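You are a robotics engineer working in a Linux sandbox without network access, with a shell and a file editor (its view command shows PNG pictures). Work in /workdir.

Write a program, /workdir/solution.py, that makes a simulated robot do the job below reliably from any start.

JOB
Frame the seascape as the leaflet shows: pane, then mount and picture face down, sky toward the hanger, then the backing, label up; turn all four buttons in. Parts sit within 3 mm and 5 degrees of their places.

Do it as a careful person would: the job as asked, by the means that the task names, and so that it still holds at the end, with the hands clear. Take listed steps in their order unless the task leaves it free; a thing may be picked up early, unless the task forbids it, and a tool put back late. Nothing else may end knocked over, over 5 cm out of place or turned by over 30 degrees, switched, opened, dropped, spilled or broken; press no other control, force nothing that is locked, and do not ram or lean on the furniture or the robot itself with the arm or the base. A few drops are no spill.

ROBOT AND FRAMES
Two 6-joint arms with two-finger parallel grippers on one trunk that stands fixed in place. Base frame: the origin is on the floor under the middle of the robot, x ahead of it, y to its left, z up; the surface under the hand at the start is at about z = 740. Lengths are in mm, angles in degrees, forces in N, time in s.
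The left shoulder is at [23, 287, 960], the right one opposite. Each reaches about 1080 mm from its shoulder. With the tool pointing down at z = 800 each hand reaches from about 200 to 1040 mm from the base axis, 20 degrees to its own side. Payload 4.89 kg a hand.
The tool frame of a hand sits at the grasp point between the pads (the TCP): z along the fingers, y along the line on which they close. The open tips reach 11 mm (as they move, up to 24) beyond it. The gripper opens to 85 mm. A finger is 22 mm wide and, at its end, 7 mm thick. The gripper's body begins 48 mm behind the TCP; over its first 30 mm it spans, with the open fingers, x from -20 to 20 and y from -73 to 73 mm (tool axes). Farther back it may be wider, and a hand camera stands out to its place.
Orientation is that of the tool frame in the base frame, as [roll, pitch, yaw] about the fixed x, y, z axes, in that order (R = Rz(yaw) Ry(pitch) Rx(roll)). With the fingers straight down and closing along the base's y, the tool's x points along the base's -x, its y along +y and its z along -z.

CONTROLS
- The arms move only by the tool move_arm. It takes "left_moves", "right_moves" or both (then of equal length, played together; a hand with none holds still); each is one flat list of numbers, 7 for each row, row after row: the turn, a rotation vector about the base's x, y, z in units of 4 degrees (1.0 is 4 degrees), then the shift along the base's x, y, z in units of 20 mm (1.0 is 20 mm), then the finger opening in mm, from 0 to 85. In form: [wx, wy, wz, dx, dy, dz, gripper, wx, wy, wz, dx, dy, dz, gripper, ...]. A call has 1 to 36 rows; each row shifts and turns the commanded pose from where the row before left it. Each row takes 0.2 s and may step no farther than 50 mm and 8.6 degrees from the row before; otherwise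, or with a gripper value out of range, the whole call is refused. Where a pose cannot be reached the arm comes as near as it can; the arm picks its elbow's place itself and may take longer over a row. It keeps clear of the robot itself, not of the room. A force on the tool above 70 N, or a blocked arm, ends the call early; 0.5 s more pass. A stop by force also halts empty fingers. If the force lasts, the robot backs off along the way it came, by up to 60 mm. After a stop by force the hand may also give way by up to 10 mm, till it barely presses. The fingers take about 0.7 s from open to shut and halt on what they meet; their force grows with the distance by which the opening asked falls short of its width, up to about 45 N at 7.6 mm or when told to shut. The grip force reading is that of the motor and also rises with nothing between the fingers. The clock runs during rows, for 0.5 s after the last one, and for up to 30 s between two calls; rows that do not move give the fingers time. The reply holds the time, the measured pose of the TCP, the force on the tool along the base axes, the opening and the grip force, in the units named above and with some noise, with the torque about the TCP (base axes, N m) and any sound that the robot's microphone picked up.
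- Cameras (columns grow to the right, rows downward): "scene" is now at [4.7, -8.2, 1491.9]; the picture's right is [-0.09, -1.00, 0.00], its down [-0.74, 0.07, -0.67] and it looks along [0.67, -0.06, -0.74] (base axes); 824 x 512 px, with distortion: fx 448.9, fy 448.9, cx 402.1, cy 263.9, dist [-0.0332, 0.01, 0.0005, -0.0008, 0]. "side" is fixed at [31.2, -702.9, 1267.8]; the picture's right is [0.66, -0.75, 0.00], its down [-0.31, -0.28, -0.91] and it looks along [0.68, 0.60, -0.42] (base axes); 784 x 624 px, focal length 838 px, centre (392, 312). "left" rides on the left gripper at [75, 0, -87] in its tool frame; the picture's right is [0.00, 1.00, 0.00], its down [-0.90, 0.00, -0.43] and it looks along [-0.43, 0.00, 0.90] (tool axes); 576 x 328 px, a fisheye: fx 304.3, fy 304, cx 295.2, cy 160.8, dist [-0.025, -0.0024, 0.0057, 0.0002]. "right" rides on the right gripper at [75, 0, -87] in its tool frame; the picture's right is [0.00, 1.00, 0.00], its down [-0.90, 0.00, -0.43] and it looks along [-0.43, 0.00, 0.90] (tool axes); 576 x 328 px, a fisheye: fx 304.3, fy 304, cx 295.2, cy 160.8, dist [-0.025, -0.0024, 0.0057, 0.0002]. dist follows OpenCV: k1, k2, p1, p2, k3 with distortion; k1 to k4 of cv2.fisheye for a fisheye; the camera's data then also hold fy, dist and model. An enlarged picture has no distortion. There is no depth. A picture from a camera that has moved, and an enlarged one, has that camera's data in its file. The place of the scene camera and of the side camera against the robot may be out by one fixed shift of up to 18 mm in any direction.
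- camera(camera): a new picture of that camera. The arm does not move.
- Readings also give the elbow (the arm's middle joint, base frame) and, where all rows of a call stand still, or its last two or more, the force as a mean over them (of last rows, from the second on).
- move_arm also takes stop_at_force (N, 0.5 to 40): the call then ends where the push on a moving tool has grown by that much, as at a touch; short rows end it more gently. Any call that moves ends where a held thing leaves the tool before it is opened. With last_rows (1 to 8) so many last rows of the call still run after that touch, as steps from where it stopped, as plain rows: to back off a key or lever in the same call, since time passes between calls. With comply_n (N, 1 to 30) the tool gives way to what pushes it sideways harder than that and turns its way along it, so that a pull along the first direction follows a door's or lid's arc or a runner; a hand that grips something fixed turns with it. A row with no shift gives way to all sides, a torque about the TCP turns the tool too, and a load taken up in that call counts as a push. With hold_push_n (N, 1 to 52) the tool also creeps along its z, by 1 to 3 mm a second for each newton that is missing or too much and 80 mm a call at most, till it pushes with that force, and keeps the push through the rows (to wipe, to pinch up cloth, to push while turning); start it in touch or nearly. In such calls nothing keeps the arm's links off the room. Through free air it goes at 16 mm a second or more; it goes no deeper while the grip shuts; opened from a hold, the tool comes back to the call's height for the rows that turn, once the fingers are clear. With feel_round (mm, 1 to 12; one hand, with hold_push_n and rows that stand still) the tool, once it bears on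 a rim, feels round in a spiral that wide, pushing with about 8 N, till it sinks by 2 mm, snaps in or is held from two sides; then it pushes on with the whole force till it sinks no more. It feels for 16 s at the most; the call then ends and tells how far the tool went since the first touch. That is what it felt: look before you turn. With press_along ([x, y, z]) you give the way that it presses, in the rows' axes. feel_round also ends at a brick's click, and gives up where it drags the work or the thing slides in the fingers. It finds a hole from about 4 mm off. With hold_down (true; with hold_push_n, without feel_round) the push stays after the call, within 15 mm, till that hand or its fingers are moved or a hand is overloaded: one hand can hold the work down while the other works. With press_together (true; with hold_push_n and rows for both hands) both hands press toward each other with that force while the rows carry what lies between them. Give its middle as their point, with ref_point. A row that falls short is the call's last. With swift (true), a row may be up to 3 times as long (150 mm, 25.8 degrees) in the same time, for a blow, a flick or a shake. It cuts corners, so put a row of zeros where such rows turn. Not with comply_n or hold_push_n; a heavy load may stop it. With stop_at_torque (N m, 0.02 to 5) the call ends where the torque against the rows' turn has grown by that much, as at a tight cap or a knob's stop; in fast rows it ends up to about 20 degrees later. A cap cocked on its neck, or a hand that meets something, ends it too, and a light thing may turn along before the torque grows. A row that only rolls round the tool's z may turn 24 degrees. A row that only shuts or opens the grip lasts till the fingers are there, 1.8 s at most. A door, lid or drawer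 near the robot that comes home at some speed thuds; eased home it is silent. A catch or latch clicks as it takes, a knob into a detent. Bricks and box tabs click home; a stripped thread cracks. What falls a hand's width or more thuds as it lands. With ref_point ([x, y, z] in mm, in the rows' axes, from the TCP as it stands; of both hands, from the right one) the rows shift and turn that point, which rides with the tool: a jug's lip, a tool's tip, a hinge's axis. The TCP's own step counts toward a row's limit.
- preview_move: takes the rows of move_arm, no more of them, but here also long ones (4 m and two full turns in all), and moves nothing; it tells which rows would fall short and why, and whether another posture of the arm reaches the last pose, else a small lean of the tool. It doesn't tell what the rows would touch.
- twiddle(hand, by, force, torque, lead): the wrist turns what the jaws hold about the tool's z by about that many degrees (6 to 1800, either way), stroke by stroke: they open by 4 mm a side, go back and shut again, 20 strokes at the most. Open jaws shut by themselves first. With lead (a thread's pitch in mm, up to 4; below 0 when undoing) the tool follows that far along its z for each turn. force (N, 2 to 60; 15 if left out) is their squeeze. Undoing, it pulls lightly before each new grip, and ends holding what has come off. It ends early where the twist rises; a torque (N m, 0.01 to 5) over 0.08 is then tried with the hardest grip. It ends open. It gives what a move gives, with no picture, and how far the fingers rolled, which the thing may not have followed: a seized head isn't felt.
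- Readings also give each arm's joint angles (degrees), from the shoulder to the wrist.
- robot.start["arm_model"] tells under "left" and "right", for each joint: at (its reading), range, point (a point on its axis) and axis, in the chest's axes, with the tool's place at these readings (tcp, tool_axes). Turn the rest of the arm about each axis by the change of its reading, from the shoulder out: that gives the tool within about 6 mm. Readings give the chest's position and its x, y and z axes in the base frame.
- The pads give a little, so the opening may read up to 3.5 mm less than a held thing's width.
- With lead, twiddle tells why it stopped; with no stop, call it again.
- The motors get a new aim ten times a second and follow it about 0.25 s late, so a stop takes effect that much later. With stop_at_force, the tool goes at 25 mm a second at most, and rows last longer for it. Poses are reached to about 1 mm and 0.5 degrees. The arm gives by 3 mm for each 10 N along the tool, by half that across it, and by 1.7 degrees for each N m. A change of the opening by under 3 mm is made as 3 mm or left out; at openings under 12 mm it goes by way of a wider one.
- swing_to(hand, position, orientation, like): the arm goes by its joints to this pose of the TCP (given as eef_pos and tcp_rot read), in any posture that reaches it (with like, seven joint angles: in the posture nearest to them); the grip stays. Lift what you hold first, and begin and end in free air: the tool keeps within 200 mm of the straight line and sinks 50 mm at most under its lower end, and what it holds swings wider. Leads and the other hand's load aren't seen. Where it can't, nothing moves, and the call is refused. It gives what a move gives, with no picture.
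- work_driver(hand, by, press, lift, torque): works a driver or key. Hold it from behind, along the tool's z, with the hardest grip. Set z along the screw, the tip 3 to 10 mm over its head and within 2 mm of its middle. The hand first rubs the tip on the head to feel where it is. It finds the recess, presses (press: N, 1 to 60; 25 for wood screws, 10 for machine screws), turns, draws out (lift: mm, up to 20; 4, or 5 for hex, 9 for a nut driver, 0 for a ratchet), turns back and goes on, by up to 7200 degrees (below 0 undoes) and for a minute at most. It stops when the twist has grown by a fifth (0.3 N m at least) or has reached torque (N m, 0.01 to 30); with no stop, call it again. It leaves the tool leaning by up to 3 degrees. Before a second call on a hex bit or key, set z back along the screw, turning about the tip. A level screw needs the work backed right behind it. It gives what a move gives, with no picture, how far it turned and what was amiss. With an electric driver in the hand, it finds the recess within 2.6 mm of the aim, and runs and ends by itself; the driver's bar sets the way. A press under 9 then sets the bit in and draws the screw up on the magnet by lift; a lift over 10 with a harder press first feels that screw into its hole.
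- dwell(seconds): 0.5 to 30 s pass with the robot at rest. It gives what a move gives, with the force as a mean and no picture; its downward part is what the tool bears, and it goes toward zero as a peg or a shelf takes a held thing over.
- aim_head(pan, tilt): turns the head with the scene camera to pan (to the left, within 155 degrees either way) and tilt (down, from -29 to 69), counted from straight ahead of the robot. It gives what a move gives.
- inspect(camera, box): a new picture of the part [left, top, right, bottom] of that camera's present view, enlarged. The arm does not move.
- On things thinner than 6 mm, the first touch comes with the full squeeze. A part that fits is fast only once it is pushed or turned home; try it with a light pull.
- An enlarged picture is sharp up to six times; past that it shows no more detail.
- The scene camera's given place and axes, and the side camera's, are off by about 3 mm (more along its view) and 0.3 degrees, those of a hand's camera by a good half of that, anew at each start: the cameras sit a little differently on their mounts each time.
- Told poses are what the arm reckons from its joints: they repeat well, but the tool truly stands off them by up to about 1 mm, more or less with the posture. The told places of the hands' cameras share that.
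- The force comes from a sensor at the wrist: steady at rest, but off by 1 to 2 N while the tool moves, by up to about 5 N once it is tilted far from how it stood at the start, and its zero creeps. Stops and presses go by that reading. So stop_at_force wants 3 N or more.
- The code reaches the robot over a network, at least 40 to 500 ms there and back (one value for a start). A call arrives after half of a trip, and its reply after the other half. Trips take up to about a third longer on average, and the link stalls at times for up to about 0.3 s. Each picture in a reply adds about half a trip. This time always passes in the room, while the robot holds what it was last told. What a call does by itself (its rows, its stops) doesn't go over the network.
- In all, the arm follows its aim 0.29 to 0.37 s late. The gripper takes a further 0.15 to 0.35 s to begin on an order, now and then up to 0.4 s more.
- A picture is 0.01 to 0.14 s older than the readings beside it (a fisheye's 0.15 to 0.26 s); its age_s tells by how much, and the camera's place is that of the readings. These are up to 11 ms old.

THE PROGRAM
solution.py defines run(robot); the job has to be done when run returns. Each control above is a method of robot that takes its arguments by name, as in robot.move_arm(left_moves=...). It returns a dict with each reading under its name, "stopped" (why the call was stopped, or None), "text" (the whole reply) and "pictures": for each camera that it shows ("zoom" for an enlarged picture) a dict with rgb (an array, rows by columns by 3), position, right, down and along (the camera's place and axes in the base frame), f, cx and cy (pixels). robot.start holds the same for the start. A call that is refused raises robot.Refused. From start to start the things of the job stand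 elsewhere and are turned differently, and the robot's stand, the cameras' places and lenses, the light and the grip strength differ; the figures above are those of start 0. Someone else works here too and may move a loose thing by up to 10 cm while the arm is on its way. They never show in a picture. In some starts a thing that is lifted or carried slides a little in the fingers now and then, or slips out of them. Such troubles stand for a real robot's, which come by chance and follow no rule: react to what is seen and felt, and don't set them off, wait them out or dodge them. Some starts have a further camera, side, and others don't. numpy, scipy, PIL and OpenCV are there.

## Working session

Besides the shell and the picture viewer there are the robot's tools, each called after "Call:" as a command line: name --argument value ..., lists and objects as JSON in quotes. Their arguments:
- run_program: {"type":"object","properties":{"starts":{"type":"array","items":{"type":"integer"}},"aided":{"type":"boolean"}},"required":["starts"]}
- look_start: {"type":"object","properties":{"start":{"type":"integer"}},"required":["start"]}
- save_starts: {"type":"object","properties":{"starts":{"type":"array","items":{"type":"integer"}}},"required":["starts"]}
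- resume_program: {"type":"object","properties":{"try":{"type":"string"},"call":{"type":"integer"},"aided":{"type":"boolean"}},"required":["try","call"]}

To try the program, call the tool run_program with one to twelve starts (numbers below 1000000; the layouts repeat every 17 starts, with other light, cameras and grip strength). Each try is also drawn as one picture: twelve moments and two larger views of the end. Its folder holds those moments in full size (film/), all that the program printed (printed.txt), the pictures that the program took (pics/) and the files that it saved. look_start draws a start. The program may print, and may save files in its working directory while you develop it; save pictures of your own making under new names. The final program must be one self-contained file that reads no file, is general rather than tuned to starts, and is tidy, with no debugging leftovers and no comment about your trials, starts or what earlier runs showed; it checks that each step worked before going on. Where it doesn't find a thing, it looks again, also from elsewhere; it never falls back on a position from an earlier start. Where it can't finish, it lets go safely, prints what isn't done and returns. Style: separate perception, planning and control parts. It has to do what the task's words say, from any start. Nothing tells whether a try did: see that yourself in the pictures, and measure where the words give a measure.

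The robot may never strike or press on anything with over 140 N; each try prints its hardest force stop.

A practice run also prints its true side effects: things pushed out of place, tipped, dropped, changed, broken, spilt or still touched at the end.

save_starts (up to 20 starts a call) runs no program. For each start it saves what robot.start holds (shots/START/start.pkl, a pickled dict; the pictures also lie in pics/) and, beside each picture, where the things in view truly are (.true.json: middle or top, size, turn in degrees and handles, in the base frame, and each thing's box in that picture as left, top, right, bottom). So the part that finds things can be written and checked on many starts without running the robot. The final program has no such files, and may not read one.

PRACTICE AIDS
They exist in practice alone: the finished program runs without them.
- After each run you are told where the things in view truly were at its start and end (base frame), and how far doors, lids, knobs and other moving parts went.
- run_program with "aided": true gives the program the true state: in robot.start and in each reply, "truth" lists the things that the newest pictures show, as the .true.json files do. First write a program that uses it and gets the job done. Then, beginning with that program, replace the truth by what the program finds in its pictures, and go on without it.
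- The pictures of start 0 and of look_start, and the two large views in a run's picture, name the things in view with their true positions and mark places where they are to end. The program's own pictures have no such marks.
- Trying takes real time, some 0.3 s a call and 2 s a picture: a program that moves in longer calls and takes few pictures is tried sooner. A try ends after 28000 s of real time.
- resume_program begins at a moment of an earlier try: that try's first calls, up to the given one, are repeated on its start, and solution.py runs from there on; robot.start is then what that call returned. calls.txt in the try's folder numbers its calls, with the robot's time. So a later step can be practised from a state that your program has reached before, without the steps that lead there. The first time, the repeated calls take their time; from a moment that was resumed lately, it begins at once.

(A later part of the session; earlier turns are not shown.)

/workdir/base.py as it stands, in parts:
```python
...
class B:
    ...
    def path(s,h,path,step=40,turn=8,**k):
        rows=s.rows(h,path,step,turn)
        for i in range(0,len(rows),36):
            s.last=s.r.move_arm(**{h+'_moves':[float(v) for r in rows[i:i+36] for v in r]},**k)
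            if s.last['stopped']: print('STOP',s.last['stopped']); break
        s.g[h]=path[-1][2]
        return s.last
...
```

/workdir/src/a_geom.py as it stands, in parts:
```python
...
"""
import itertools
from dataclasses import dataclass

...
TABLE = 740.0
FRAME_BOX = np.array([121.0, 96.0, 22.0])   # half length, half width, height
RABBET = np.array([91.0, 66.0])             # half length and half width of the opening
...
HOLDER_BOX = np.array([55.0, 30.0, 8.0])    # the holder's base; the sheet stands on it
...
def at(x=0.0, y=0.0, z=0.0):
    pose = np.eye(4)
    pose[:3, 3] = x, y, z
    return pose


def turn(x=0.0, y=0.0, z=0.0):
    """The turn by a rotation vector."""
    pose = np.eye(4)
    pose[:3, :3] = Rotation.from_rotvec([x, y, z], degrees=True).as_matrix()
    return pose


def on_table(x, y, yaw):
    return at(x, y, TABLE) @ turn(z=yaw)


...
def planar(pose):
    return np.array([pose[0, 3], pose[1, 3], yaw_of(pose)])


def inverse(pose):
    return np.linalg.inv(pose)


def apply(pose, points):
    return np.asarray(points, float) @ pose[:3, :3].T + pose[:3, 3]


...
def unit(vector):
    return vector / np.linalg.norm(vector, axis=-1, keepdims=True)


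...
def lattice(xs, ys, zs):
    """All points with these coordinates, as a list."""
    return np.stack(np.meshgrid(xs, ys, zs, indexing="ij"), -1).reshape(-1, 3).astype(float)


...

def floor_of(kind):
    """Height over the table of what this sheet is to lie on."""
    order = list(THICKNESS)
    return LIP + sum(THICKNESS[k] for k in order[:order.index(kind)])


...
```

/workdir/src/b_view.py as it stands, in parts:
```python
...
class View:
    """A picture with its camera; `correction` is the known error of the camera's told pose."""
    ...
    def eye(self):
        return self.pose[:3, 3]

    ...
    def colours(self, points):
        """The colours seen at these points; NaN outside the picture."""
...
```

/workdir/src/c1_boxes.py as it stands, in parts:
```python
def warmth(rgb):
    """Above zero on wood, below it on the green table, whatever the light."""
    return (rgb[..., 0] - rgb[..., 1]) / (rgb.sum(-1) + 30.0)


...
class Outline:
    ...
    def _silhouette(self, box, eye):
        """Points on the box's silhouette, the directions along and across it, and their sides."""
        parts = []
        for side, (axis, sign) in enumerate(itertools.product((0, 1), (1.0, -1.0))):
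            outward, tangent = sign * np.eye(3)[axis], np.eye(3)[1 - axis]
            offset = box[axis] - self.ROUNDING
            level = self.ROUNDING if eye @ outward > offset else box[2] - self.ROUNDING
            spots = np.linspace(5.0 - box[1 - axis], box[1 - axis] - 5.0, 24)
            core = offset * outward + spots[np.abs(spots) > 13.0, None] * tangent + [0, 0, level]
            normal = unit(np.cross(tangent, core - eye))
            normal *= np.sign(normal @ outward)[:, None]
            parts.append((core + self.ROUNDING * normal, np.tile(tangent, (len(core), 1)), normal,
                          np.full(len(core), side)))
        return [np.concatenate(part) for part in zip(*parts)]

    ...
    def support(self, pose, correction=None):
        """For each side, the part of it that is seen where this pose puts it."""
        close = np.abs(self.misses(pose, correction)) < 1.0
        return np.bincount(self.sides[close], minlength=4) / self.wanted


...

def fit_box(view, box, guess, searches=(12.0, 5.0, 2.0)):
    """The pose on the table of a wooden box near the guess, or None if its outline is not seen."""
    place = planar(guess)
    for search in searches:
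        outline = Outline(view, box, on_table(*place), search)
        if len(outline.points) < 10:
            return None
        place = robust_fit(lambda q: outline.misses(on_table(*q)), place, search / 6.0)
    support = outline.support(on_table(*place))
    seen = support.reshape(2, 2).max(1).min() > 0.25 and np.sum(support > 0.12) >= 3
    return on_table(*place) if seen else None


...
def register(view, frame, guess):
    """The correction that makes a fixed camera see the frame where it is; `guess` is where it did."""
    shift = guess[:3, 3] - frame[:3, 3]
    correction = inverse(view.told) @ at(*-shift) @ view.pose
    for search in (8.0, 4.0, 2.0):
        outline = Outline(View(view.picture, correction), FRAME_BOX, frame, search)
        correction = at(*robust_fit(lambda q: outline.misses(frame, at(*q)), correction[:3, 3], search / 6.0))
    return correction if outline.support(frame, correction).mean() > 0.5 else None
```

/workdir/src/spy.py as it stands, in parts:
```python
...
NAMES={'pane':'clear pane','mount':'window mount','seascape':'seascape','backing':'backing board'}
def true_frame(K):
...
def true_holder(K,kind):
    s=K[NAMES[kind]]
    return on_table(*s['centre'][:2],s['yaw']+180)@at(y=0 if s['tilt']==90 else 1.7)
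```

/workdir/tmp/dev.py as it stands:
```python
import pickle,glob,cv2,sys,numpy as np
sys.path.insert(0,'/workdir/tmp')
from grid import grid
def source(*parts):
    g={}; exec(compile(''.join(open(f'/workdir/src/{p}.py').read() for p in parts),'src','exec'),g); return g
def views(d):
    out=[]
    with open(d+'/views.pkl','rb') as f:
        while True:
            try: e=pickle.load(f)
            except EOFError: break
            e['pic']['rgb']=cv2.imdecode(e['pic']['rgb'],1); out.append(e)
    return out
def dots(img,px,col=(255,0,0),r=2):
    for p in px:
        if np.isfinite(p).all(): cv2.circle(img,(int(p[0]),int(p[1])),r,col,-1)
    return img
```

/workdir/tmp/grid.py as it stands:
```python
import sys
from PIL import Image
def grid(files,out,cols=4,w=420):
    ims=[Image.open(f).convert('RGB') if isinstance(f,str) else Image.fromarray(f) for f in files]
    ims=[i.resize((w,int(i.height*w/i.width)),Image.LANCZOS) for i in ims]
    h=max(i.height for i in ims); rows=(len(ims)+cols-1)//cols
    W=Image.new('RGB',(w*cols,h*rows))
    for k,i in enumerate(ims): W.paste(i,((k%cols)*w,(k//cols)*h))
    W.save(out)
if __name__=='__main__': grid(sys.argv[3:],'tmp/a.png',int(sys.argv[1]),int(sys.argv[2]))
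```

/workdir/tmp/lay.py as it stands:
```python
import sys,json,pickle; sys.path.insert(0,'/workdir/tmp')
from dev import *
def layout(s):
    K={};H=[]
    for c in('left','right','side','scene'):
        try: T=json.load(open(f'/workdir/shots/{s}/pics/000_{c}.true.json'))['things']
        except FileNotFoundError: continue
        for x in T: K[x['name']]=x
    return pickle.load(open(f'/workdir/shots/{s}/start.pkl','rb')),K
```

```bash
cd /workdir; python3 - <<'E'
s=open('src/c1_boxes.py').read()
s=s.replace('''            level = self.ROUNDING if eye @ outward > offset else box[2] - self.ROUNDING
            spots = np.linspace(5.0 - box[1 - axis], box[1 - axis] - 5.0, 24)
            core = offset * outward + spots[np.abs(spots) > 13.0, None] * tangent + [0, 0, level]
''','''            flank = (eye @ outward - offset) / eye[2] * box[2]   # how wide the side face looks
            level = self.ROUNDING if flank > 0.0 else box[2] - self.ROUNDING
            spots = np.linspace(5.0 - box[1 - axis], box[1 - axis] - 5.0, 24)
            spots = spots[(np.abs(spots) > 13.0) & (not 0.7 < flank < 3.5)]
            core = offset * outward + spots[:, None] * tangent + [0.0, 0.0, level]
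''')
s=s.replace("return np.bincount(self.sides[close], minlength=4) / self.wanted","return np.bincount(self.sides[close], minlength=4) / np.maximum(self.wanted, 1)")
s=s.replace("search / 6.0","search / 4.0").replace("(12.0, 5.0, 2.0)):","(12.0, 8.0, 4.0, 2.0)):")
s=s.replace("np.sum(support > 0.12) >= 3","support.sum() > 1.0").replace("< 0.45:","< 0.35:").replace("mean() > 0.5 else","mean() > 0.4 else")
open('src/c1_boxes.py','w').write(s)
E
python3 tmp/t1.py
```

```text
34 left corr [-1.76 -0.81 -1.91] [ 0.02 -0.04  0.  ] err [0.86 0.15 0.19] each [-0.01  0.04  0.06] [ 0.02 -0.01 -0.  ] [-0.03 -0.01 -0.05] 0.12
      holder_mount [-0.21  0.44 -0.27]
      holder_backing [-0.13  0.35  0.03]
34 right corr [-0.1  -0.83  1.66] [-0.04  0.01  0.  ] err [ 0.84 -0.33  0.18] each [-0.11 -0.01  0.07] [ 0.13  0.13 -0.01] [ 0.   -0.32 -0.07] 0.14
      holder_pane [-0.61  0.78  0.21]
      holder_seascape [ 1.36 -0.31  0.27]
   scene [5.58 4.57 0.12] [-4.32 -2.48  9.63] [ 9.03  2.84 -5.29] [ 0.   -0.   -0.08]
19 left corr [ 0.56 -0.47 -3.34] [0.02 0.05 0.02] err [-1.22  1.09  0.32] each [-0.14  0.    0.01] [0.15 0.38 0.01] [-0.01 -0.09 -0.03] 0.14
      holder_mount [ 1.67 -0.68  0.33]
      holder_backing [ 1.3  -1.79 -0.08]
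19 right fail [array([-0.89, -0.61, -0.01]), None, array([ 0.77, -0.43, -0.01])]
   scene [-1.41 -1.85 -0.42] [ 1.64 -2.07 -2.85] [-0.48 -1.71  3.45] [ 0.14  0.02 -0.76]
22 left corr [-0.68 -1.77 -0.19] [0.   0.06 0.03] err [1.19 0.14 0.18] each [0.14 0.28 0.1 ] [ 0.04 -0.14 -0.  ] [-0.11  0.13 -0.05] 0.19
      holder_mount [ 0.12  0.58 -0.19]
      holder_backing [-0.02  0.4   0.21]
22 right corr [0.91 0.85 1.51] [-0.07 -0.03 -0.06] err [-0.37 -0.01  0.17] each [0.03 0.01 0.05] [-0.01 -0.04 -0.02] [-0.02  0.11 -0.05] 0.09
      holder_pane [ 0.26 -1.09  0.32]
      holder_seascape [ 0.46 -0.16  0.16]
   scene [-11.03   9.45   0.46] [-10.24   8.04   0.18] [-6.78  9.39 -5.94] [0.   0.01 0.15]
26 left corr [ 0.94 -1.62 -0.17] [0.08 0.11 0.04] err [0.8  0.69 0.08] each [0.03 0.02 0.05] [-0.02 -0.13 -0.02] [-0.02  0.02 -0.03] 0.11
      holder_mount [ 1.2   0.28 -0.12]
      holder_backing [-0.52  0.52 -0.46]
26 right corr [ 0.46 -0.02 -3.  ] [-0.11  0.12 -0.09] err [-0.54 -0.4  -0.02] each [-0.09 -0.06  0.02] [0.08 0.11 0.  ] [ 0.03 -0.09 -0.01] 0.1
      holder_pane [-0.52 -0.32 -0.38]
      holder_seascape [-0.48 -0.07 -0.04]
   scene [-1.28 -0.68 -0.  ] [-2.01 -0.14  5.28] [ 3.52  2.48 -3.66] [ 0.    0.   -0.02]
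27 left corr [-1.01  3.52  0.51] [-0.16  0.    0.01] err [ 0.61 -0.47  0.06] each [ 0.06 -0.22  0.1 ] [-0.12  0.04 -0.02] [ 0.06  0.1  -0.05] 0.33
      holder_mount [ 0.03 -0.86 -0.24]
      holder_backing [-1.02 -0.6  -0.21]
27 right corr [ 0.13 -1.09 -1.46] [ 0. -0.  0.] err [ 0.63 -0.34 -0.08] each [0.15 0.15 0.04] [-0.08 -0.2  -0.03] [-0.06  0.46 -0.02] 0.15
      holder_pane [-0.01 -0.75  0.21]
      holder_seascape [-0.21 -0.89  0.12]
   scene [-0.13  8.54 -0.03] [ 9.26 -1.19 -4.7 ] [-1.56 -9.42  4.24] [ 0.02  0.05 -0.09]
29 left corr [ 0.46 -2.15 -2.79] [-0.06 -0.08 -0.03] err [-2.39 -1.11 -0.23] each [ 0.02 -0.17  0.08] [-0.06  0.02  0.  ] [ 0.05  0.04 -0.08] 0.16
      holder_mount [ 0.5   2.68 -0.43]
      holder_backing [-2.77  0.64 -0.01]
29 right corr [2.2  0.5  4.03] [-0.09  0.02  0.  ] err [-0.27  1.25  0.04] each [-0.05  0.02  0.04] [ 0.06  0.03 -0.02] [-0.01 -0.13 -0.02] 0.25
      holder_pane [ 0.47 -0.5  -0.11]
      holder_seascape [ 0.7   0.37 -0.12]
   scene [ 2.99 -6.71 -0.23] [-5.46  3.04 -6.86] [-6.87  5.84  2.22] [ 0.   -0.    0.14]
```

```bash
cd /workdir; cat > tmp/t4.py <<'E'
import sys,time; sys.path.insert(0,'tmp')
from dev import *
g=source('a_geom','b_view','c1_boxes','spy'); globals().update(g)
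np.set_printoptions(suppress=True,precision=2,linewidth=250)
for s in (34,19,22,26,27,29):
    V=views(f'runs/010_start{s}')
    e=[e for e in V if e['tag']=='scene' and e['kind']=='zoom'][0]; T=true_frame(e['known']); v=View(e['pic']); S=fit_box(v,FRAME_BOX,T,(25,12,5,2)); v=View(e['pic'],register(v,T,S))
    c=v.colours(lattice(np.arange(450,1000,10),np.arange(-500,500,10),[740])); tab=np.median(c[warmth(c)<-0.04],0)
    def f(P,pts):
        r=np.log(np.nanmedian(v.colours(apply(P,pts)),0)/tab); return np.array([r[0]-r[1],r[2]-r[1],r[1]])
    H={k:true_holder(e['known'],k) for k in NAMES}
    print(s,tab,'frame',f(T,lattice([-105,105],range(-80,80,10),[22])),'hanger',f(T,lattice([-4,4],[80,85,90],[23.5])),'holder',f(H['pane'],lattice(range(-45,45,10),[15,20,25],[8])),
     'mount',f(H['mount'],lattice([-83,83],[0],range(30,130,10))),'sky',f(H['seascape'],lattice(range(-80,80,10),[0],[110,120,130])),'back',f(H['backing'],lattice(range(-80,80,10),[0],[110,120,130])),'pane',f(H['pane'],lattice(range(-80,80,10),[0],[40,60])))
E
python3 tmp/t4.py
```

```text
34 [ 91.27 112.33  95.61] frame [ 0.58 -0.19 -0.31] hanger [0.24 0.1  0.28] holder [ 0.52 -0.27 -0.24] mount [0.23 0.08 0.44] sky [0.11 0.22 0.25] back [ 0.53 -0.18 -0.61] pane [ 0.03  0.05 -0.01]
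19 [ 90.46 116.11 100.81] frame [ 0.61 -0.19 -0.34] hanger [0.26 0.09 0.13] holder [ 0.52 -0.27 -0.25] mount [0.23 0.09 0.44] sky [0.11 0.23 0.28] back [ 0.52 -0.17 -0.62] pane [ 0.02  0.04 -0.11]
22 [ 91.68 114.77  98.73] frame [ 0.6  -0.2  -0.37] hanger [0.25 0.09 0.17] holder [ 0.53 -0.27 -0.16] mount [0.23 0.09 0.5 ] sky [0.11 0.22 0.27] back [ 0.52 -0.18 -0.63] pane [ 0.01  0.05 -0.02]
26 [147.82 191.56 169.07] frame [ 0.55 -0.19 -0.34] hanger [0.22 0.07 0.15] holder [ 0.5  -0.24 -0.16] mount [0.26 0.13 0.28] sky [0.11 0.18 0.23] back [ 0.5  -0.16 -0.66] pane [ 0.03  0.03 -0.05]
27 [ 92.08 120.33 104.85] frame [ 0.59 -0.17 -0.33] hanger [0.24 0.1  0.27] holder [ 0.51 -0.25 -0.16] mount [0.24 0.09 0.43] sky [0.11 0.22 0.3 ] back [ 0.53 -0.17 -0.61] pane [ 0.04  0.05 -0.02]
29 [102.54 127.06 109.94] frame [ 0.59 -0.19 -0.35] hanger [0.25 0.1  0.2 ] holder [ 0.51 -0.27 -0.24] mount [0.23 0.08 0.48] sky [0.12 0.21 0.25] back [ 0.52 -0.18 -0.68] pane [ 0.03  0.05 -0.14]
```

```bash
cd /workdir; python3 - <<'E'
s=open('src/b_view.py').read()
s=s.rstrip('\n')+'''

    @functools.cached_property
    def table_colour(self):
        rgb = self.colours(plan_points(0.0)[::3, ::3])
        green = (rgb[..., 1] > 1.12 * rgb[..., 0]) & (rgb[..., 1] > rgb[..., 2])
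        return np.median(rgb[green], 0) if green.any() else self.rgb.mean((0, 1))

    def tints(self, points):
        """How much redder, bluer and lighter than the table these points look (logarithms)."""
        red, green, blue = np.moveaxis(np.log((self.colours(points) + 1.0) / self.table_colour), -1, 0)
        return red - green, blue - green, green


def is_wood(red, blue, light):
    return (red - blue > 0.4) & (red > 0.3)


def is_white(red, blue, light):
    return (np.abs(red - 0.24) < 0.12) & (np.abs(blue - 0.09) < 0.1) & (light > -0.1)


def is_sky(red, blue, light):
    return (blue > 0.13) & (blue > red) & (light > 0.0)


def is_table(red, blue, light):
    return (np.abs(red) < 0.12) & (np.abs(blue) < 0.12)


'''
open('src/b_view.py','w').write(s)
s=open('src/a_geom.py').read()
s=s.replace("import itertools\n","import functools\nimport itertools\n")
s=s.replace('''def floor_of(kind):''','''CELL = 4.0                                  # cell size of the plan of the table
PLAN_X, PLAN_Y = np.arange(250.0, 1150.0, CELL), np.arange(-700.0, 700.0, CELL)


def plan_points(height):
    """The plan's cells as points at this height over the table."""
    return lattice(PLAN_X, PLAN_Y, [TABLE + height]).reshape(len(PLAN_X), len(PLAN_Y), 3)


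def within(points, half_x, half_y):
    return (np.abs(points[..., 0]) < half_x) & (np.abs(points[..., 1]) < half_y)


def floor_of(kind):''')
open('src/a_geom.py','w').write(s)
E
cat > src/c2_find.py <<'E'
def shape_scores(mask, yaw, shape, *surroundings):
    """For each cell of the plan: how much of the shape the mask fills, less of any surrounding."""
    offsets = CELL * np.arange(-45, 46)
    local = apply(turn(z=-yaw), lattice(offsets, offsets, [0.0])).reshape(len(offsets), -1, 3)
    kernels = [region(local).astype(np.float32) for region in (shape, *surroundings)]
    parts = [cv2.filter2D(mask.astype(np.float32), -1, k / k.sum(), borderType=cv2.BORDER_CONSTANT)
             for k in kernels]
    return parts[0] - np.max(parts[1:], 0)


def best_places(scores, yaws, least, count):
    """The best poses, well apart, with their scores; `scores` holds one plan for each yaw."""
    best, which, found = np.max(scores, 0), np.argmax(scores, 0), []
    while best.max() > least and len(found) < count:
        i, j = np.unravel_index(best.argmax(), best.shape)
        found.append((on_table(PLAN_X[i], PLAN_Y[j], yaws[which[i, j]]), best[i, j]))
        best[np.hypot(PLAN_X[:, None] - PLAN_X[i], PLAN_Y - PLAN_Y[j]) < 60.0] = 0.0
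    return found


def find_frame(view):
    """The frame's pose, searched for over the whole table, or None."""
    def rails(p):
        return within(p, *FRAME_BOX[:2]) & ~within(p, *RABBET)

    def around(p):
        return within(p, *(FRAME_BOX[:2] + 26.0)) & ~within(p, *(FRAME_BOX[:2] + 6.0))

    wood, yaws = is_wood(*view.tints(plan_points(FRAME_BOX[2] / 2))), np.arange(0.0, 180.0, 3.0)
    for guess, _ in best_places([shape_scores(wood, y, rails, around) for y in yaws], yaws, 0.45, 3):
        frame = fit_box(view, FRAME_BOX, guess, (20.0, 12.0, 6.0, 3.0))
        if frame is not None:
            return toward_hanger(view, frame)
    return None


def toward_hanger(view, frame):
    """The frame's pose with y toward the rail that bears the metal hanger; None if neither does."""
    plate = lattice([-4.0, 0.0, 4.0], np.arange(78.0, 95.0, 2.0), [FRAME_BOX[2] + 1.0])
    poses = [frame, frame @ turn(z=180.0)]
    wood = [is_wood(*view.tints(apply(pose, plate))).mean() for pose in poses]
    return poses[np.argmin(wood)] if abs(wood[0] - wood[1]) > 0.4 else None


def face_scores(view, holder):
    """How much what stands in this holder looks like the front of each sheet."""
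    face = lattice(np.arange(-82.0, 83.0, 4.0), [0.0], np.arange(26.0, 124.0, 4.0))
    tints = view.tints(apply(holder @ at(z=HOLDER_BOX[2]), face))
    border = (np.abs(face[:, 0]) > 72.0) | (face[:, 2] > 112.0)
    window = (np.abs(face[:, 0]) < 58.0) & (face[:, 2] < 98.0)
    white = is_white(*tints)
    return {"pane": 0.3 + 0.5 * is_table(*tints).mean(),
            "mount": white[border].mean() - 0.5 * white[window].mean(),
            "seascape": is_sky(*tints)[face[:, 2] > 80.0].mean(),
            "backing": is_wood(*tints).mean()}


def find_holders(view):
    """Poses of the holders in view, facing the camera, each with a score."""
    def base(p):
        return within(p - [0.0, 13.0, 0.0], 53.0, 16.0)

    def strip(x, y, half_x, half_y):
        return lambda p: within(p - [x, y, 0.0], half_x, half_y)

    around = strip(-66.0, 24.0, 8.0, 14.0), strip(66.0, 24.0, 8.0, 14.0), strip(0.0, 42.0, 60.0, 8.0)
    cells, yaws = plan_points(HOLDER_BOX[2]), np.arange(0.0, 360.0, 5.0)
    wood = is_wood(*view.tints(cells))
    scores = [shape_scores(wood, yaw, base, *around) * ((view.eye - cells) @ turn(z=yaw)[:3, 1] > 0.0)
              for yaw in yaws]
    found = []
    for guess, score in best_places(scores, yaws, 0.3, 7):
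        fitted = fit_box(view, HOLDER_BOX, guess, (10.0, 6.0, 3.0))
        found.append((guess, score) if fitted is None else (fitted, score + 0.3))
    return found


def name_holders(view, holders, kinds):
    """Which of these holders bears which of these sheets; a sheet that is not seen is left out."""
    if not holders:
        return {}
    faces = np.array([[face_scores(view, pose)[kind] for kind in kinds] for pose, _ in holders])
    worth = np.where(faces > 0.35, faces + np.array([[score] for _, score in holders]), 0.0)
    rows, columns = optimize.linear_sum_assignment(worth, maximize=True)
    return {kinds[c]: holders[r][0] for r, c in zip(rows, columns) if worth[r, c] > 0.0}


E
cat > tmp/t5.py <<'E'
import sys,time; sys.path.insert(0,'tmp')
from lay import *
g=source('a_geom','b_view','c1_boxes','c2_find','spy'); globals().update(g)
np.set_printoptions(suppress=True,precision=0,linewidth=250)
def test(name,v,K):
    t=time.time(); T=true_frame(K); F=find_frame(v); o=f'{name} F {None if F is None else planar(inverse(T)@F)}'
    if F is not None and name[-1]!='v': 
        c=register(v,T,F)
        if c is not None: v=View(v.picture,c)
    H=find_holders(v); N=name_holders(v,H,list(NAMES))
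    for k in NAMES: o+=f' {k[0]} '+(str(planar(inverse(true_holder(K,k))@N[k]))+'%.2f'%face_scores(v,N[k])[k] if k in N else 'None')
    print(o,[round(float(s),2) for _,s in H],round(time.time()-t,1))
for s in (34,19,22,26,27,29):
    V=views(f'runs/010_start{s}')
    for e in V:
        if e['tag']=='scene' or (e['tag']=='survey' and (s in(34,27) or e['cam']=='left')): test(f"{s}{e['kind']}{'v' if e['tag']=='survey' else ''}",View(e['pic']),e['known'])
for s in range(17):
    st,K=layout(s); test(str(s),View(st['pictures']['scene']),K)
E
python3 tmp/t5.py
```

```text
34scene F [4. 4. 0.] p [-3.  2. -1.]0.77 m [ 2.  2. -0.]0.99 s [-2.  1. -0.]1.00 b [409. 237. -24.]0.86 [1.3, 1.3, 1.3, 0.9, 1.17, 0.83, 0.82] 1.6
34zoom F [5. 4. 0.] p [-2.  0. -0.]0.77 m [ 1.  1. -0.]0.99 s [-0.  0.  0.]1.00 b [-582.  265.   31.]0.91 [1.3, 1.3, 1.27, 1.15, 0.84, 0.82, 0.82] 1.5
34leftv F [-1. -1.  0.] p [666.  67. -47.]0.58 m [ 2.  0. -0.]0.82 s None b [ 3. -0.  1.]1.00 [1.0, 0.95, 1.24, 0.93, 1.22, 0.88, 0.84] 1.6
34rightv F [ 1. -2.  0.] p [-1.  1.  0.]0.51 m None s [-0. -1.  0.]1.00 b [-879.   73. -179.]1.00 [1.29, 1.29, 0.91, 1.15, 0.85, 0.82, 0.78] 1.5
19scene F [-1. -1. -1.] p [-3.  6. -1.]0.73 m [ 5. -0. -1.]1.00 s [-0. -1. 14.]0.98 b [ 3. -4. -1.]1.00 [1.3, 1.3, 1.29, 0.95, 0.9, 1.17, 1.17] 1.6
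19zoom F [-1. -2. -0.] p [-1.  4. -0.]0.73 m [ 4. -1. -0.]0.99 s [ -6. -12.  32.]0.81 b [ 2. -4. -1.]1.00 [1.3, 1.3, 1.29, 0.96, 1.19, 1.14, 0.84] 1.5
19leftv F [-0.  6.  0.] p [  -2.   -8. -179.]0.35 m [-0. -2.  0.]0.80 s [ 4. -5.  0.]0.81 b [ 0. -3. -0.]0.99 [1.3, 1.3, 1.3, 1.26, 0.84, 0.81, 0.8] 1.4
22scene F [-12.  10.   0.] p [-2.  0.  0.]0.79 m [1. 3. 0.]1.00 s [-0. -2.  1.]1.00 b [0. 2. 1.]0.97 [1.3, 1.3, 1.3, 1.3, 0.94, 1.21, 1.19] 1.6
22zoom F [-12.  10.   0.] p [-1. -1.  0.]0.79 m [-1.  3.  0.]0.97 s [ 0. -2.  1.]1.00 b [-0.  1.  0.]0.98 [1.3, 1.3, 1.3, 1.3, 1.2, 1.16, 1.14] 1.5
22leftv F [-1.  1.  0.] p [ 591.  113. -163.]0.36 m None s None b [ 0. -9.  0.]0.80 [1.3, 1.29, 1.18, 0.88, 0.84, 1.1, 1.1] 1.5
26scene F [-0. -2.  0.] p [-4.  6.  8.]0.67 m [ 6.  4. -0.]1.00 s None b [ 26. -22.  37.]0.49 [1.3, 1.29, 1.22, 0.92, 1.21, 1.2, 1.19] 1.6
26zoom F [-1. -1.  0.] p [-0.  7.  9.]0.67 m [ 3.  2. -0.]1.00 s None b [ 16. -22.  34.]0.53 [1.3, 1.3, 1.28, 1.19, 0.89, 0.88, 0.86] 1.5
26leftv F [-3. -4.  0.] p [231.  82.  10.]0.56 m [-545. -424. -143.]0.46 s None b [-1. -4. -1.]1.00 [1.0, 1.25, 1.15, 0.85, 1.14, 0.83, 0.82] 1.5
27scene F [1. 8. 0.] p [-3.  0.  0.]0.76 m [ 4. -0. -0.]1.00 s [  4. -15.  20.]0.85 b [-154.  112.  -94.]0.91 [1.3, 1.3, 1.24, 1.23, 1.2, 1.17, 1.15] 1.6
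27zoom F [ 0.  8. -0.] p [-1. -0.  0.]0.76 m [ 3. -0. -0.]1.00 s [ 2. 13.  0.]0.99 b [ 91. 340. -49.]0.73 [1.3, 1.3, 0.87, 1.16, 0.86, 1.14, 0.84] 1.5
27leftv F [-4.  3.  0.] p [269.  29. -75.]0.70 m None s None b [1. 2. 1.]1.00 [1.0, 1.29, 1.28, 1.19, 1.16, 0.82, 0.78] 1.5
27rightv F [1. 0. 0.] p [ 173. -144.  120.]0.51 m None s [ 0. -3.  2.]1.00 b [-423.  176.  -19.]0.57 [1.0, 1.3, 0.96, 1.25, 0.87, 1.16, 0.85] 1.5
29scene F [ 4. -7. -0.] p [-7.  6. -0.]0.67 m [ 2. -1. -0.]1.00 s None b [ 45. 681.  19.]0.95 [1.3, 1.27, 0.93, 0.89, 0.85, 0.84, 0.83] 1.5
29zoom F [ 3. -7. -0.] p [-4.  3. -0.]0.66 m [ 1. -1. -0.]1.00 s None b [-730.  209.   34.]0.90 [1.3, 1.3, 0.87, 1.15, 0.84, 0.83, 0.82] 4.2
29leftv F [-0. -3. -0.] p [ 347. -202. -115.]0.64 m [-1.  1. -0.]0.67 s None b [-3. -1. -0.]1.00 [1.3, 1.23, 0.89, 1.17, 0.86, 0.83, 0.82] 1.6
0 F [-4. -9.  0.] p [-3.  1. -1.]0.77 m [ 1.  2. -0.]1.00 s [-2. -0. -0.]1.00 b [-328.  -94.   93.]0.40 [1.3, 1.3, 1.28, 1.26, 1.2, 0.9, 0.83] 1.6
1 F [ -1. -17.   0.] p [-6.  3. -0.]0.76 m [ 6. -1. -1.]1.00 s [-4. 11. -1.]1.00 b [ 7.  2. -0.]0.95 [1.3, 1.3, 1.3, 1.29, 1.29, 0.94, 1.19] 1.6
2 F [-4. -6. -0.] p [-4.  5. -0.]0.73 m [ 6.  2. -0.]1.00 s None b [ 5. -2. -1.]1.00 [1.3, 1.3, 0.97, 1.26, 1.19, 0.88, 1.18] 1.6
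3 F [-1.  3.  0.] p [-3. -0. -0.]0.77 m [1. 3. 1.]1.00 s None b [-380.  282.   86.]0.87 [1.3, 1.29, 1.2, 1.16, 0.86, 0.85, 0.85] 1.6
4 F [ 3. -5.  1.] p [-8.  4. -6.]0.77 m [ 8.  3. -0.]1.00 s [-0. -4. -0.]1.00 b [-875.  357. -139.]0.44 [1.3, 1.3, 1.3, 0.92, 0.91, 1.21, 1.19] 1.6
5 F [-10.  -9.  -0.] p [-2.  3. -1.]0.78 m [ 3. -1. -0.]1.00 s None b [ 2. -1.  0.]0.89 [1.3, 1.3, 1.3, 1.27, 0.95, 1.2, 1.2] 1.6
6 F [4. 8. 0.] p [-5.  2. -0.]0.71 m [ 6. -1. -0.]0.99 s None b [-46. -30.  55.]0.80 [1.3, 1.29, 1.21, 0.9, 1.17, 0.86, 0.86] 1.6
7 F [-3.  6. -0.] p [-9.  7. -9.]0.75 m [4. 2. 0.]1.00 s [-6. -3. -1.]0.53 b [  0. -17.  -7.]0.73 [1.3, 1.3, 1.3, 1.17, 0.86, 1.15, 0.84] 1.6
8 F [-13.   2.  -0.] p [-4.  2. -1.]0.77 m [ 3. -0. -0.]0.98 s [-1.  2.  0.]1.00 b [-824.  313.   35.]0.71 [1.3, 1.3, 1.29, 0.86, 1.15, 0.85, 0.83] 1.6
9 F [  7. -11.   0.] p [-5.  7.  7.]0.67 m [6. 6. 0.]0.99 s None b [ 28. -23.  38.]0.44 [1.3, 1.29, 0.94, 1.22, 1.22, 0.91, 1.2] 1.6
10 F [ 3.  4. -0.] p [-3.  1.  0.]0.76 m [ 5. -1. -1.]1.00 s [-501.  -35.  -64.]0.55 b [ 91. -69. -54.]0.49 [1.3, 1.3, 0.93, 1.22, 1.22, 1.19, 0.85] 1.6
11 F [12. -3. -0.] p [-4.  3. -1.]0.76 m [ 1. -3. -0.]1.00 s [-6. -9. -1.]0.99 b [ 86. -42. -26.]0.70 [1.3, 1.3, 1.29, 1.2, 1.18, 0.88, 0.84] 1.6
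12 F [ 9.  4. -0.] p [-7.  5. -1.]0.68 m [ 3.  1. -0.]0.99 s None b [ 31. 701.  24.]0.94 [1.3, 1.29, 1.19, 0.89, 0.86, 0.83, 0.83] 1.6
13 F [ 3.  7. -0.] p [-1.  2.  0.]0.73 m [ 2.  2. -0.]0.99 s [-1.  1.  0.]1.00 b [-708.  428.   20.]0.64 [1.3, 1.3, 1.29, 1.24, 1.16, 0.85, 0.83] 1.5
14 F [-14.   7.  -0.] p [-4.  1.  1.]0.71 m [ 1.  3. -0.]1.00 s None b [-316. -254.  109.]0.37 [1.3, 1.3, 1.29, 1.19, 1.16, 0.86, 1.15] 1.6
15 F [-7. -5.  0.] p [-3.  4.  0.]0.73 m [ 3.  3. -1.]0.99 s [-4.  7. -9.]1.00 b [ 3. -0. -0.]1.00 [1.3, 1.3, 1.0, 1.3, 1.24, 1.23, 0.83] 1.5
16 F [-11.   7.   0.] p [-7. -1. -1.]0.77 m [ 7.  3. -0.]1.00 s None b [-802.  313.   48.]0.79 [1.3, 1.3, 0.94, 0.89, 0.86, 1.15, 0.84] 1.6
```

```bash
cd /workdir; cat > tmp/t6.py <<'E'
import sys,time; sys.path.insert(0,'tmp')
from lay import *
g=source('a_geom','b_view','c1_boxes','c2_find','spy'); globals().update(g)
ims=[]
for s in (34,26,29):
    V=views(f'runs/010_start{s}'); e=[e for e in V if e['tag']=='scene'][0]; v=View(e['pic'])
    P=plan_points(8); im=np.nan_to_num(v.colours(P)).astype(np.uint8); w=is_wood(*v.tints(P)); im2=im.copy(); im2[w]=(255,128,0); im2[is_white(*v.tints(P))]=(255,255,255); im2[is_sky(*v.tints(P))]=(0,0,255)
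    out=[]
    for I in(im,im2):
        I=cv2.resize(I,None,fx=2,fy=2,interpolation=cv2.INTER_NEAREST)
        for H,sc in find_holders(v):
            q=apply(H,[[-55,0,0],[-55,30,0],[55,30,0],[55,0,0]]); cv2.polylines(I,[np.int32(np.c_[(q[:,1]+700)/2,(q[:,0]-250)/2])],False,(255,0,0),1)
        ims.append(np.ascontiguousarray(I[::-1,::-1]))
grid(ims,'tmp/a.png',2,700)
E
python3 tmp/t6.py
```

```text
(no output)
```

View /workdir/tmp/a.png

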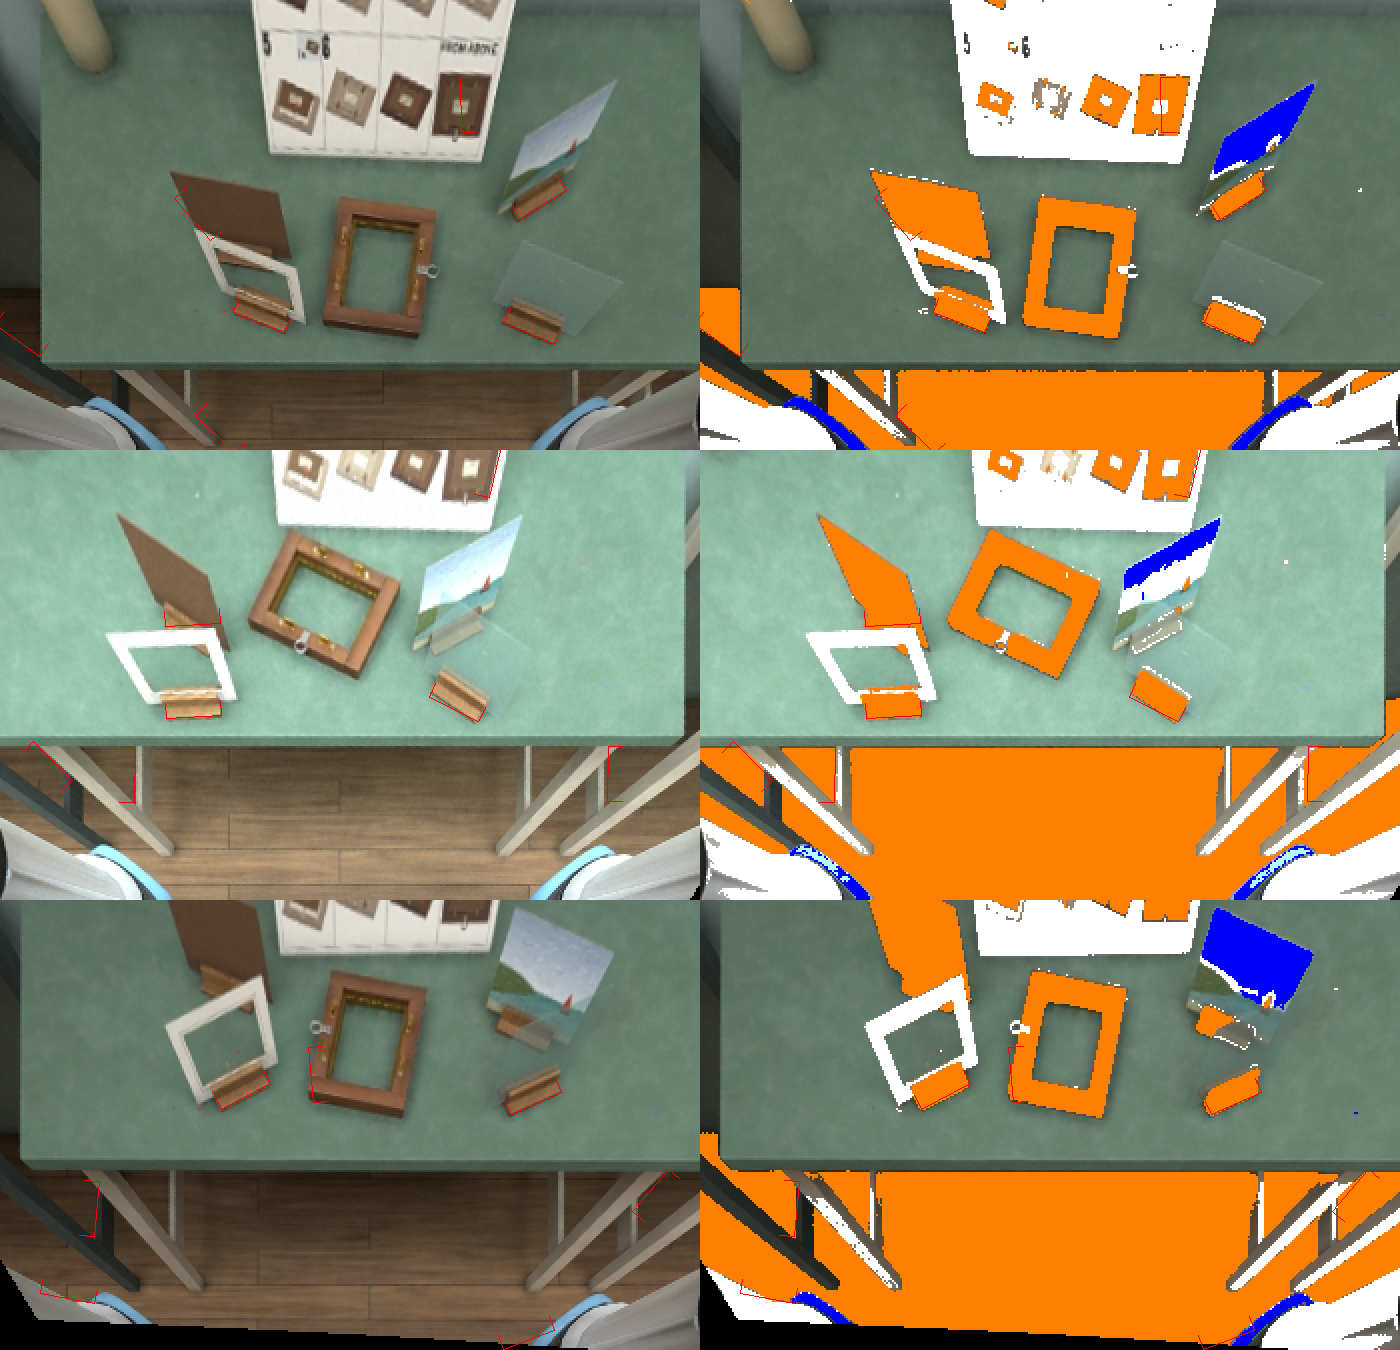

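```bash
cd /workdir; cat > src/c2_find.py <<'E'
def span(half, step=12.0):
    return np.linspace(-half, half, 1 + round(2 * half / step))


def sheet_patch(xs, heights):
    """Points on a sheet that stands in its holder, in the holder's axes."""
    return lattice(xs, [0.0], HOLDER_BOX[2] + np.array(heights))


def rim_of(half_x, half_y, z):
    return np.vstack([lattice(span(half_x, 24.0), [-half_y, half_y], [z]),
                      lattice([-half_x, half_x], span(half_y, 24.0), [z])])


def not_(test):
    return lambda *tints: ~test(*tints)


# How things look: patches of points, each with the test its colours pass and its weight.
FRAME_LOOK = [(np.vstack([rim_of(115.0, 91.0, 22.0), rim_of(97.0, 71.0, 22.0)]), is_wood, 2.0),
              (rim_of(141.0, 116.0, 11.0), not_(is_wood), 1.0)]
HOLDER_LOOK = [(np.vstack([lattice(span(49.0), [14.0, 25.0], [8.0]), lattice(span(49.0), [6.0], [24.0])]),
                is_wood, 1.0),
               (lattice(span(54.0), [38.0], [0.0]), is_table, 0.4),
               (lattice([-66.0], [16.0, 23.0, 30.0], [4.0]), not_(is_wood), 0.3),
               (lattice([66.0], [16.0, 23.0, 30.0], [4.0]), not_(is_wood), 0.3)]
BESIDE_FACE = np.vstack([sheet_patch([-100.0, 100.0], [85.0, 105.0, 122.0]), sheet_patch(span(80.0, 20.0), [139.0])])
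SHEET_LOOKS = {
    "mount": [(np.vstack([sheet_patch([-80.0, 80.0], [25.0, 45.0, 65.0, 85.0, 105.0]), sheet_patch(span(80.0, 20.0), [122.0])]), is_white, 3.0),
              (sheet_patch(span(50.0, 20.0), [45.0, 85.0]), not_(is_white), 1.0),
              (BESIDE_FACE, not_(is_white), 1.0)],
    "seascape": [(sheet_patch(span(84.0), [105.0, 122.0]), is_sky, 3.0), (BESIDE_FACE, not_(is_sky), 2.0)],
    "backing": [(sheet_patch(span(84.0, 20.0), [45.0, 85.0, 122.0]), is_wood, 3.0), (BESIDE_FACE, not_(is_wood), 2.0)],
    "pane": [(sheet_patch(span(84.0), [45.0, 65.0]), not_(is_wood), 1.0)],
}


def match_scores(view, look, yaws):
    """For each yaw and each cell of the plan: how well a thing there would have this look, 0 to 1."""
    tints = {z: view.tints(plan_points(z)) for z in np.unique(np.vstack([p[0] for p in look])[:, 2])}
    pad, (rows, columns) = 50, (len(PLAN_X), len(PLAN_Y))
    total = np.zeros((len(yaws), rows, columns), np.float32)
    for points, test, weight in look:
        passed = {z: np.pad(test(*tints[z]), pad).astype(np.uint8) for z in np.unique(points[:, 2])}
        for score, yaw in zip(total, yaws):
            cells = pad + np.round(apply(turn(z=yaw), points)[:, :2] / CELL).astype(int)
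            count = sum(passed[z][i:i + rows, j:j + columns] for (i, j), z in zip(cells, points[:, 2]))
            score += weight * np.log(0.15 + 0.85 * count / np.float32(len(points)))
    return np.exp(total / sum(weight for _, _, weight in look))


def best_place(scores, yaws, least):
    """The pose with the best score, if that is good enough."""
    k, i, j = np.unravel_index(scores.argmax(), scores.shape)
    return on_table(PLAN_X[i], PLAN_Y[j], yaws[k]) if scores[k, i, j] > least else None


def find_frame(view):
    """The frame's pose, searched for over the whole table, or None."""
    yaws = np.arange(0.0, 180.0, 3.0)
    guess = best_place(match_scores(view, FRAME_LOOK, yaws), yaws, 0.65)
    frame = None if guess is None else fit_box(view, FRAME_BOX, guess, (16.0, 10.0, 6.0, 3.0))
    return None if frame is None else toward_hanger(view, frame)


def toward_hanger(view, frame):
    """The frame's pose with y toward the rail that bears the metal hanger; None if neither does."""
    plate = lattice([-4.0, 0.0, 4.0], np.arange(78.0, 95.0, 2.0), [FRAME_BOX[2] + 1.0])
    poses = [frame, frame @ turn(z=180.0)]
    wood = [is_wood(*view.tints(apply(pose, plate))).mean() for pose in poses]
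    return poses[np.argmin(wood)] if abs(wood[0] - wood[1]) > 0.4 else None


def find_sheets(view, kinds, frame, others):
    """The holders of those of these sheets whose fronts are seen; `others` are known holders."""
    cells, yaws, found = plan_points(0.0), np.arange(0.0, 360.0, 4.0), {}
    facing = np.array([unit(view.eye - cells) @ turn(z=yaw)[:3, 1] > 0.1 for yaw in yaws])
    for kind in [k for k in SHEET_LOOKS if k in kinds]:
        free = ~within(apply(inverse(frame), cells), *(FRAME_BOX[:2] + 20.0))
        for holder in [*others, *found.values()]:
            free &= ~within(apply(inverse(holder), cells), 80.0, 50.0)
        scores = match_scores(view, HOLDER_LOOK + SHEET_LOOKS[kind], yaws) * facing * free
        holder = best_place(scores, yaws, 0.6)
        DEBUG[kind] = scores.max(), (scores.max(0) * ~within(apply(inverse(holder if holder is not None else frame), cells), 90.0, 70.0)).max()
        if holder is not None:
            found[kind] = holder
    return found


E
cat > tmp/t5.py <<'E'
import sys,time; sys.path.insert(0,'tmp')
from lay import *
g=source('a_geom','b_view','c1_boxes','c2_find','spy'); g['DEBUG']={}; globals().update(g)
np.set_printoptions(suppress=True,formatter={'float':lambda v:'%.0f'%v},linewidth=250)
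def test(name,v,K):
    t=time.time(); T=true_frame(K); F=find_frame(v); o=f'{name} F {None if F is None else planar(inverse(T)@F)}'
    if F is not None and name[-1]!='v': 
        c=register(v,T,F)
        if c is not None: v=View(v.picture,c)
    N=find_sheets(v,list(NAMES),T,[])
    for k in NAMES: o+=f' {k[0]} '+(str(planar(inverse(true_holder(K,k))@N[k])) if k in N else 'None')+'%.2f/%.2f'%DEBUG[k]
    print(o,round(time.time()-t,1))
for s in (34,19,22,26,27,29):
    V=views(f'runs/010_start{s}')
    for e in V:
        if e['tag']=='scene' or (e['tag']=='survey' and (s in(34,27))): test(f"{s}{e['kind']}{'v' if e['tag']=='survey' else ''}",View(e['pic']),e['known'])
for s in range(17):
    st,K=layout(s); test(str(s),View(st['pictures']['scene']),K)
E
python3 tmp/t5.py
```

```text
34scene F [4 4 0] p [-6 3 -3]1.00/0.91 m [-3 0 -1]1.00/0.74 s [1 -1 -2]0.99/0.62 b [2 4 -3]0.95/0.75 1.9
34zoom F [5 4 0] p [-1 1 -7]1.00/0.80 m [-2 -3 -1]1.00/0.75 s [6 0 2]1.00/0.64 b [-2 3 1]0.94/0.74 1.9
34leftv F [-1 -1 0] p [105 -228 -123]0.96/0.87 m [7 -4 -1]0.98/0.70 s None0.44/0.44 b [-1 -1 -3]1.00/0.84 1.8
34rightv F [1 -2 0] p [563 106 161]0.90/0.90 m [-214 -466 -5]0.77/0.72 s [1 -1 -2]1.00/0.62 b [-255 194 -167]0.80/0.76 1.7
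19scene F [-1 -1 -1] p [1 9 -7]1.00/0.90 m [4 -4 -3]1.00/0.74 s [-4 -1 2]0.99/0.81 b [-3 -1 -4]1.00/0.86 1.9
19zoom F [-1 -2 -0] p [4 6 -7]1.00/0.78 m [4 -4 -3]1.00/0.72 s [-0 -1 2]0.99/0.61 b [-3 -1 -4]1.00/0.77 1.9
22scene F [-12 10 0] p [-4 2 -10]1.00/0.90 m [-5 3 -3]1.00/0.77 s [-5 1 -2]1.00/0.74 b [-2 4 -3]0.99/0.77 1.8
22zoom F [-12 10 0] p [-4 2 -10]1.00/0.84 m [-5 3 -3]1.00/0.73 s [0 -2 -6]1.00/0.62 b [-6 8 -3]0.99/0.76 2.0
26scene F [-0 -2 0] p [-8 1 -8]1.00/0.84 m [4 1 -1]1.00/0.77 s [3 -0 1]0.76/0.62 b [1 7 -4]0.91/0.77 1.8
26zoom F [-1 -1 0] p [-8 1 -8]1.00/0.79 m [-4 2 -1]1.00/0.73 s [-8 -3 1]0.78/0.61 b [0 1 -4]0.93/0.77 1.9
27scene F [1 8 0] p [-7 3 -4]1.00/0.94 m [-3 -2 -1]1.00/0.73 s [0 -3 1]0.97/0.78 b [1 -2 -3]0.93/0.75 2.0
27zoom F [0 8 -0] p [-6 -1 -8]1.00/0.81 m [-3 -2 -1]1.00/0.75 s [-5 -1 -3]0.98/0.65 b [0 -6 1]0.94/0.78 2.0
27leftv F [-4 3 0] p [6 -3 -0]0.99/0.96 m [-529 -275 -141]0.70/0.67 s [68 5 41]0.62/0.54 b [1 2 1]0.95/0.76 1.7
27rightv F [1 0 0] p [-516 -152 -72]0.99/0.90 m [-467 -316 -37]0.75/0.71 s [-5 -1 1]1.00/0.88 b [-417 173 -11]0.79/0.74 1.7
29scene F [4 -7 -0] p [-1 9 -7]1.00/0.87 m [8 -1 -2]1.00/0.75 s [-3 -3 -1]0.92/0.66 b [3 -3 -2]0.94/0.78 1.6
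29zoom F [3 -7 -0] p [-2 5 -7]1.00/0.79 m [5 0 -2]1.00/0.70 s [3 -5 7]0.92/0.67 b [3 -3 -2]0.94/0.81 1.5
0 F [-4 -9 0] p [-1 1 -7]1.00/0.94 m [-3 0 -1]1.00/0.74 s [6 0 2]1.00/0.66 b [-2 3 -3]0.95/0.80 1.6
1 F [-1 -17 0] p [-5 6 -5]1.00/0.84 m [8 -2 -1]0.99/0.72 s [-8 1 -1]1.00/0.62 b [3 6 -1]0.99/0.76 1.8
2 F [-4 -6 -0] p [-5 7 -7]1.00/0.95 m [8 0 1]1.00/0.76 s [-507 257 -86]0.76/0.76 b [-3 -1 -4]1.00/0.78 1.8
3 F [-1 3 0] p [-5 3 -4]1.00/0.96 m [1 1 2]0.99/0.74 s [-453 312 -88]0.76/0.66 b [4 3 9]0.95/0.76 1.8
4 F [3 -5 1] p [-7 -0 -7]1.00/0.88 m [10 4 1]1.00/0.73 s [3 -1 2]1.00/0.62 b [6 7 -2]0.90/0.76 1.6
5 F [-10 -9 -0] p [-5 6 -10]1.00/0.99 m [-1 -2 -3]1.00/0.71 s [-503 130 -62]0.71/0.64 b [-2 8 -3]0.97/0.75 1.7
6 F [4 8 0] p [1 5 -7]1.00/0.86 m [8 1 0]1.00/0.73 s [-4 -4 -2]0.78/0.62 b [0 2 0]0.94/0.80 1.6
7 F [-3 6 -0] p [-9 3 -5]1.00/0.88 m [2 -1 -2]1.00/0.73 s [-5 15 34]0.81/0.62 b [-2 5 3]0.87/0.77 1.6
8 F [-13 2 -0] p [-9 7 -4]1.00/0.90 m [4 -5 -0]0.99/0.73 s [-8 6 -1]1.00/0.63 b [-0 4 -3]0.92/0.75 1.5
9 F [7 -11 0] p [-8 1 -8]1.00/0.84 m [3 5 -1]1.00/0.73 s [-6 0 -3]0.78/0.61 b [4 4 -0]0.87/0.77 1.6
10 F [3 4 -0] p [-3 4 -4]1.00/0.94 m [1 -3 -1]1.00/0.72 s [-7 3 17]0.79/0.71 b [2 6 1]0.93/0.77 1.7
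11 F [12 -3 -0] p [-6 3 -9]1.00/0.93 m [3 -1 -0]1.00/0.73 s [-7 0 -1]1.00/0.79 b [-3 1 0]0.89/0.78 1.6
12 F [9 4 -0] p [-2 5 -7]1.00/0.86 m [10 2 -2]1.00/0.75 s [-3 -3 -1]0.91/0.66 b [5 2 -2]0.93/0.79 1.6
13 F [3 7 -0] p [3 6 -4]1.00/0.93 m [-4 1 1]0.99/0.73 s [3 2 -2]1.00/0.62 b [4 0 2]0.92/0.77 1.6
14 F [-14 7 -0] p [-8 3 -7]1.00/0.89 m [-2 0 2]1.00/0.75 s [-7 15 6]0.66/0.61 b [4 -1 2]0.90/0.76 1.6
15 F [-7 -5 0] p [-3 8 -5]1.00/0.90 m [5 -1 -1]0.99/0.73 s [-4 -1 2]0.99/0.61 b [-4 4 -0]1.00/0.75 1.8
16 F [-11 7 0] p [-10 3 -5]1.00/0.86 m [2 3 -2]0.98/0.75 s [-1 3 -5]0.89/0.61 b [-1 10 4]0.84/0.79 1.6
```

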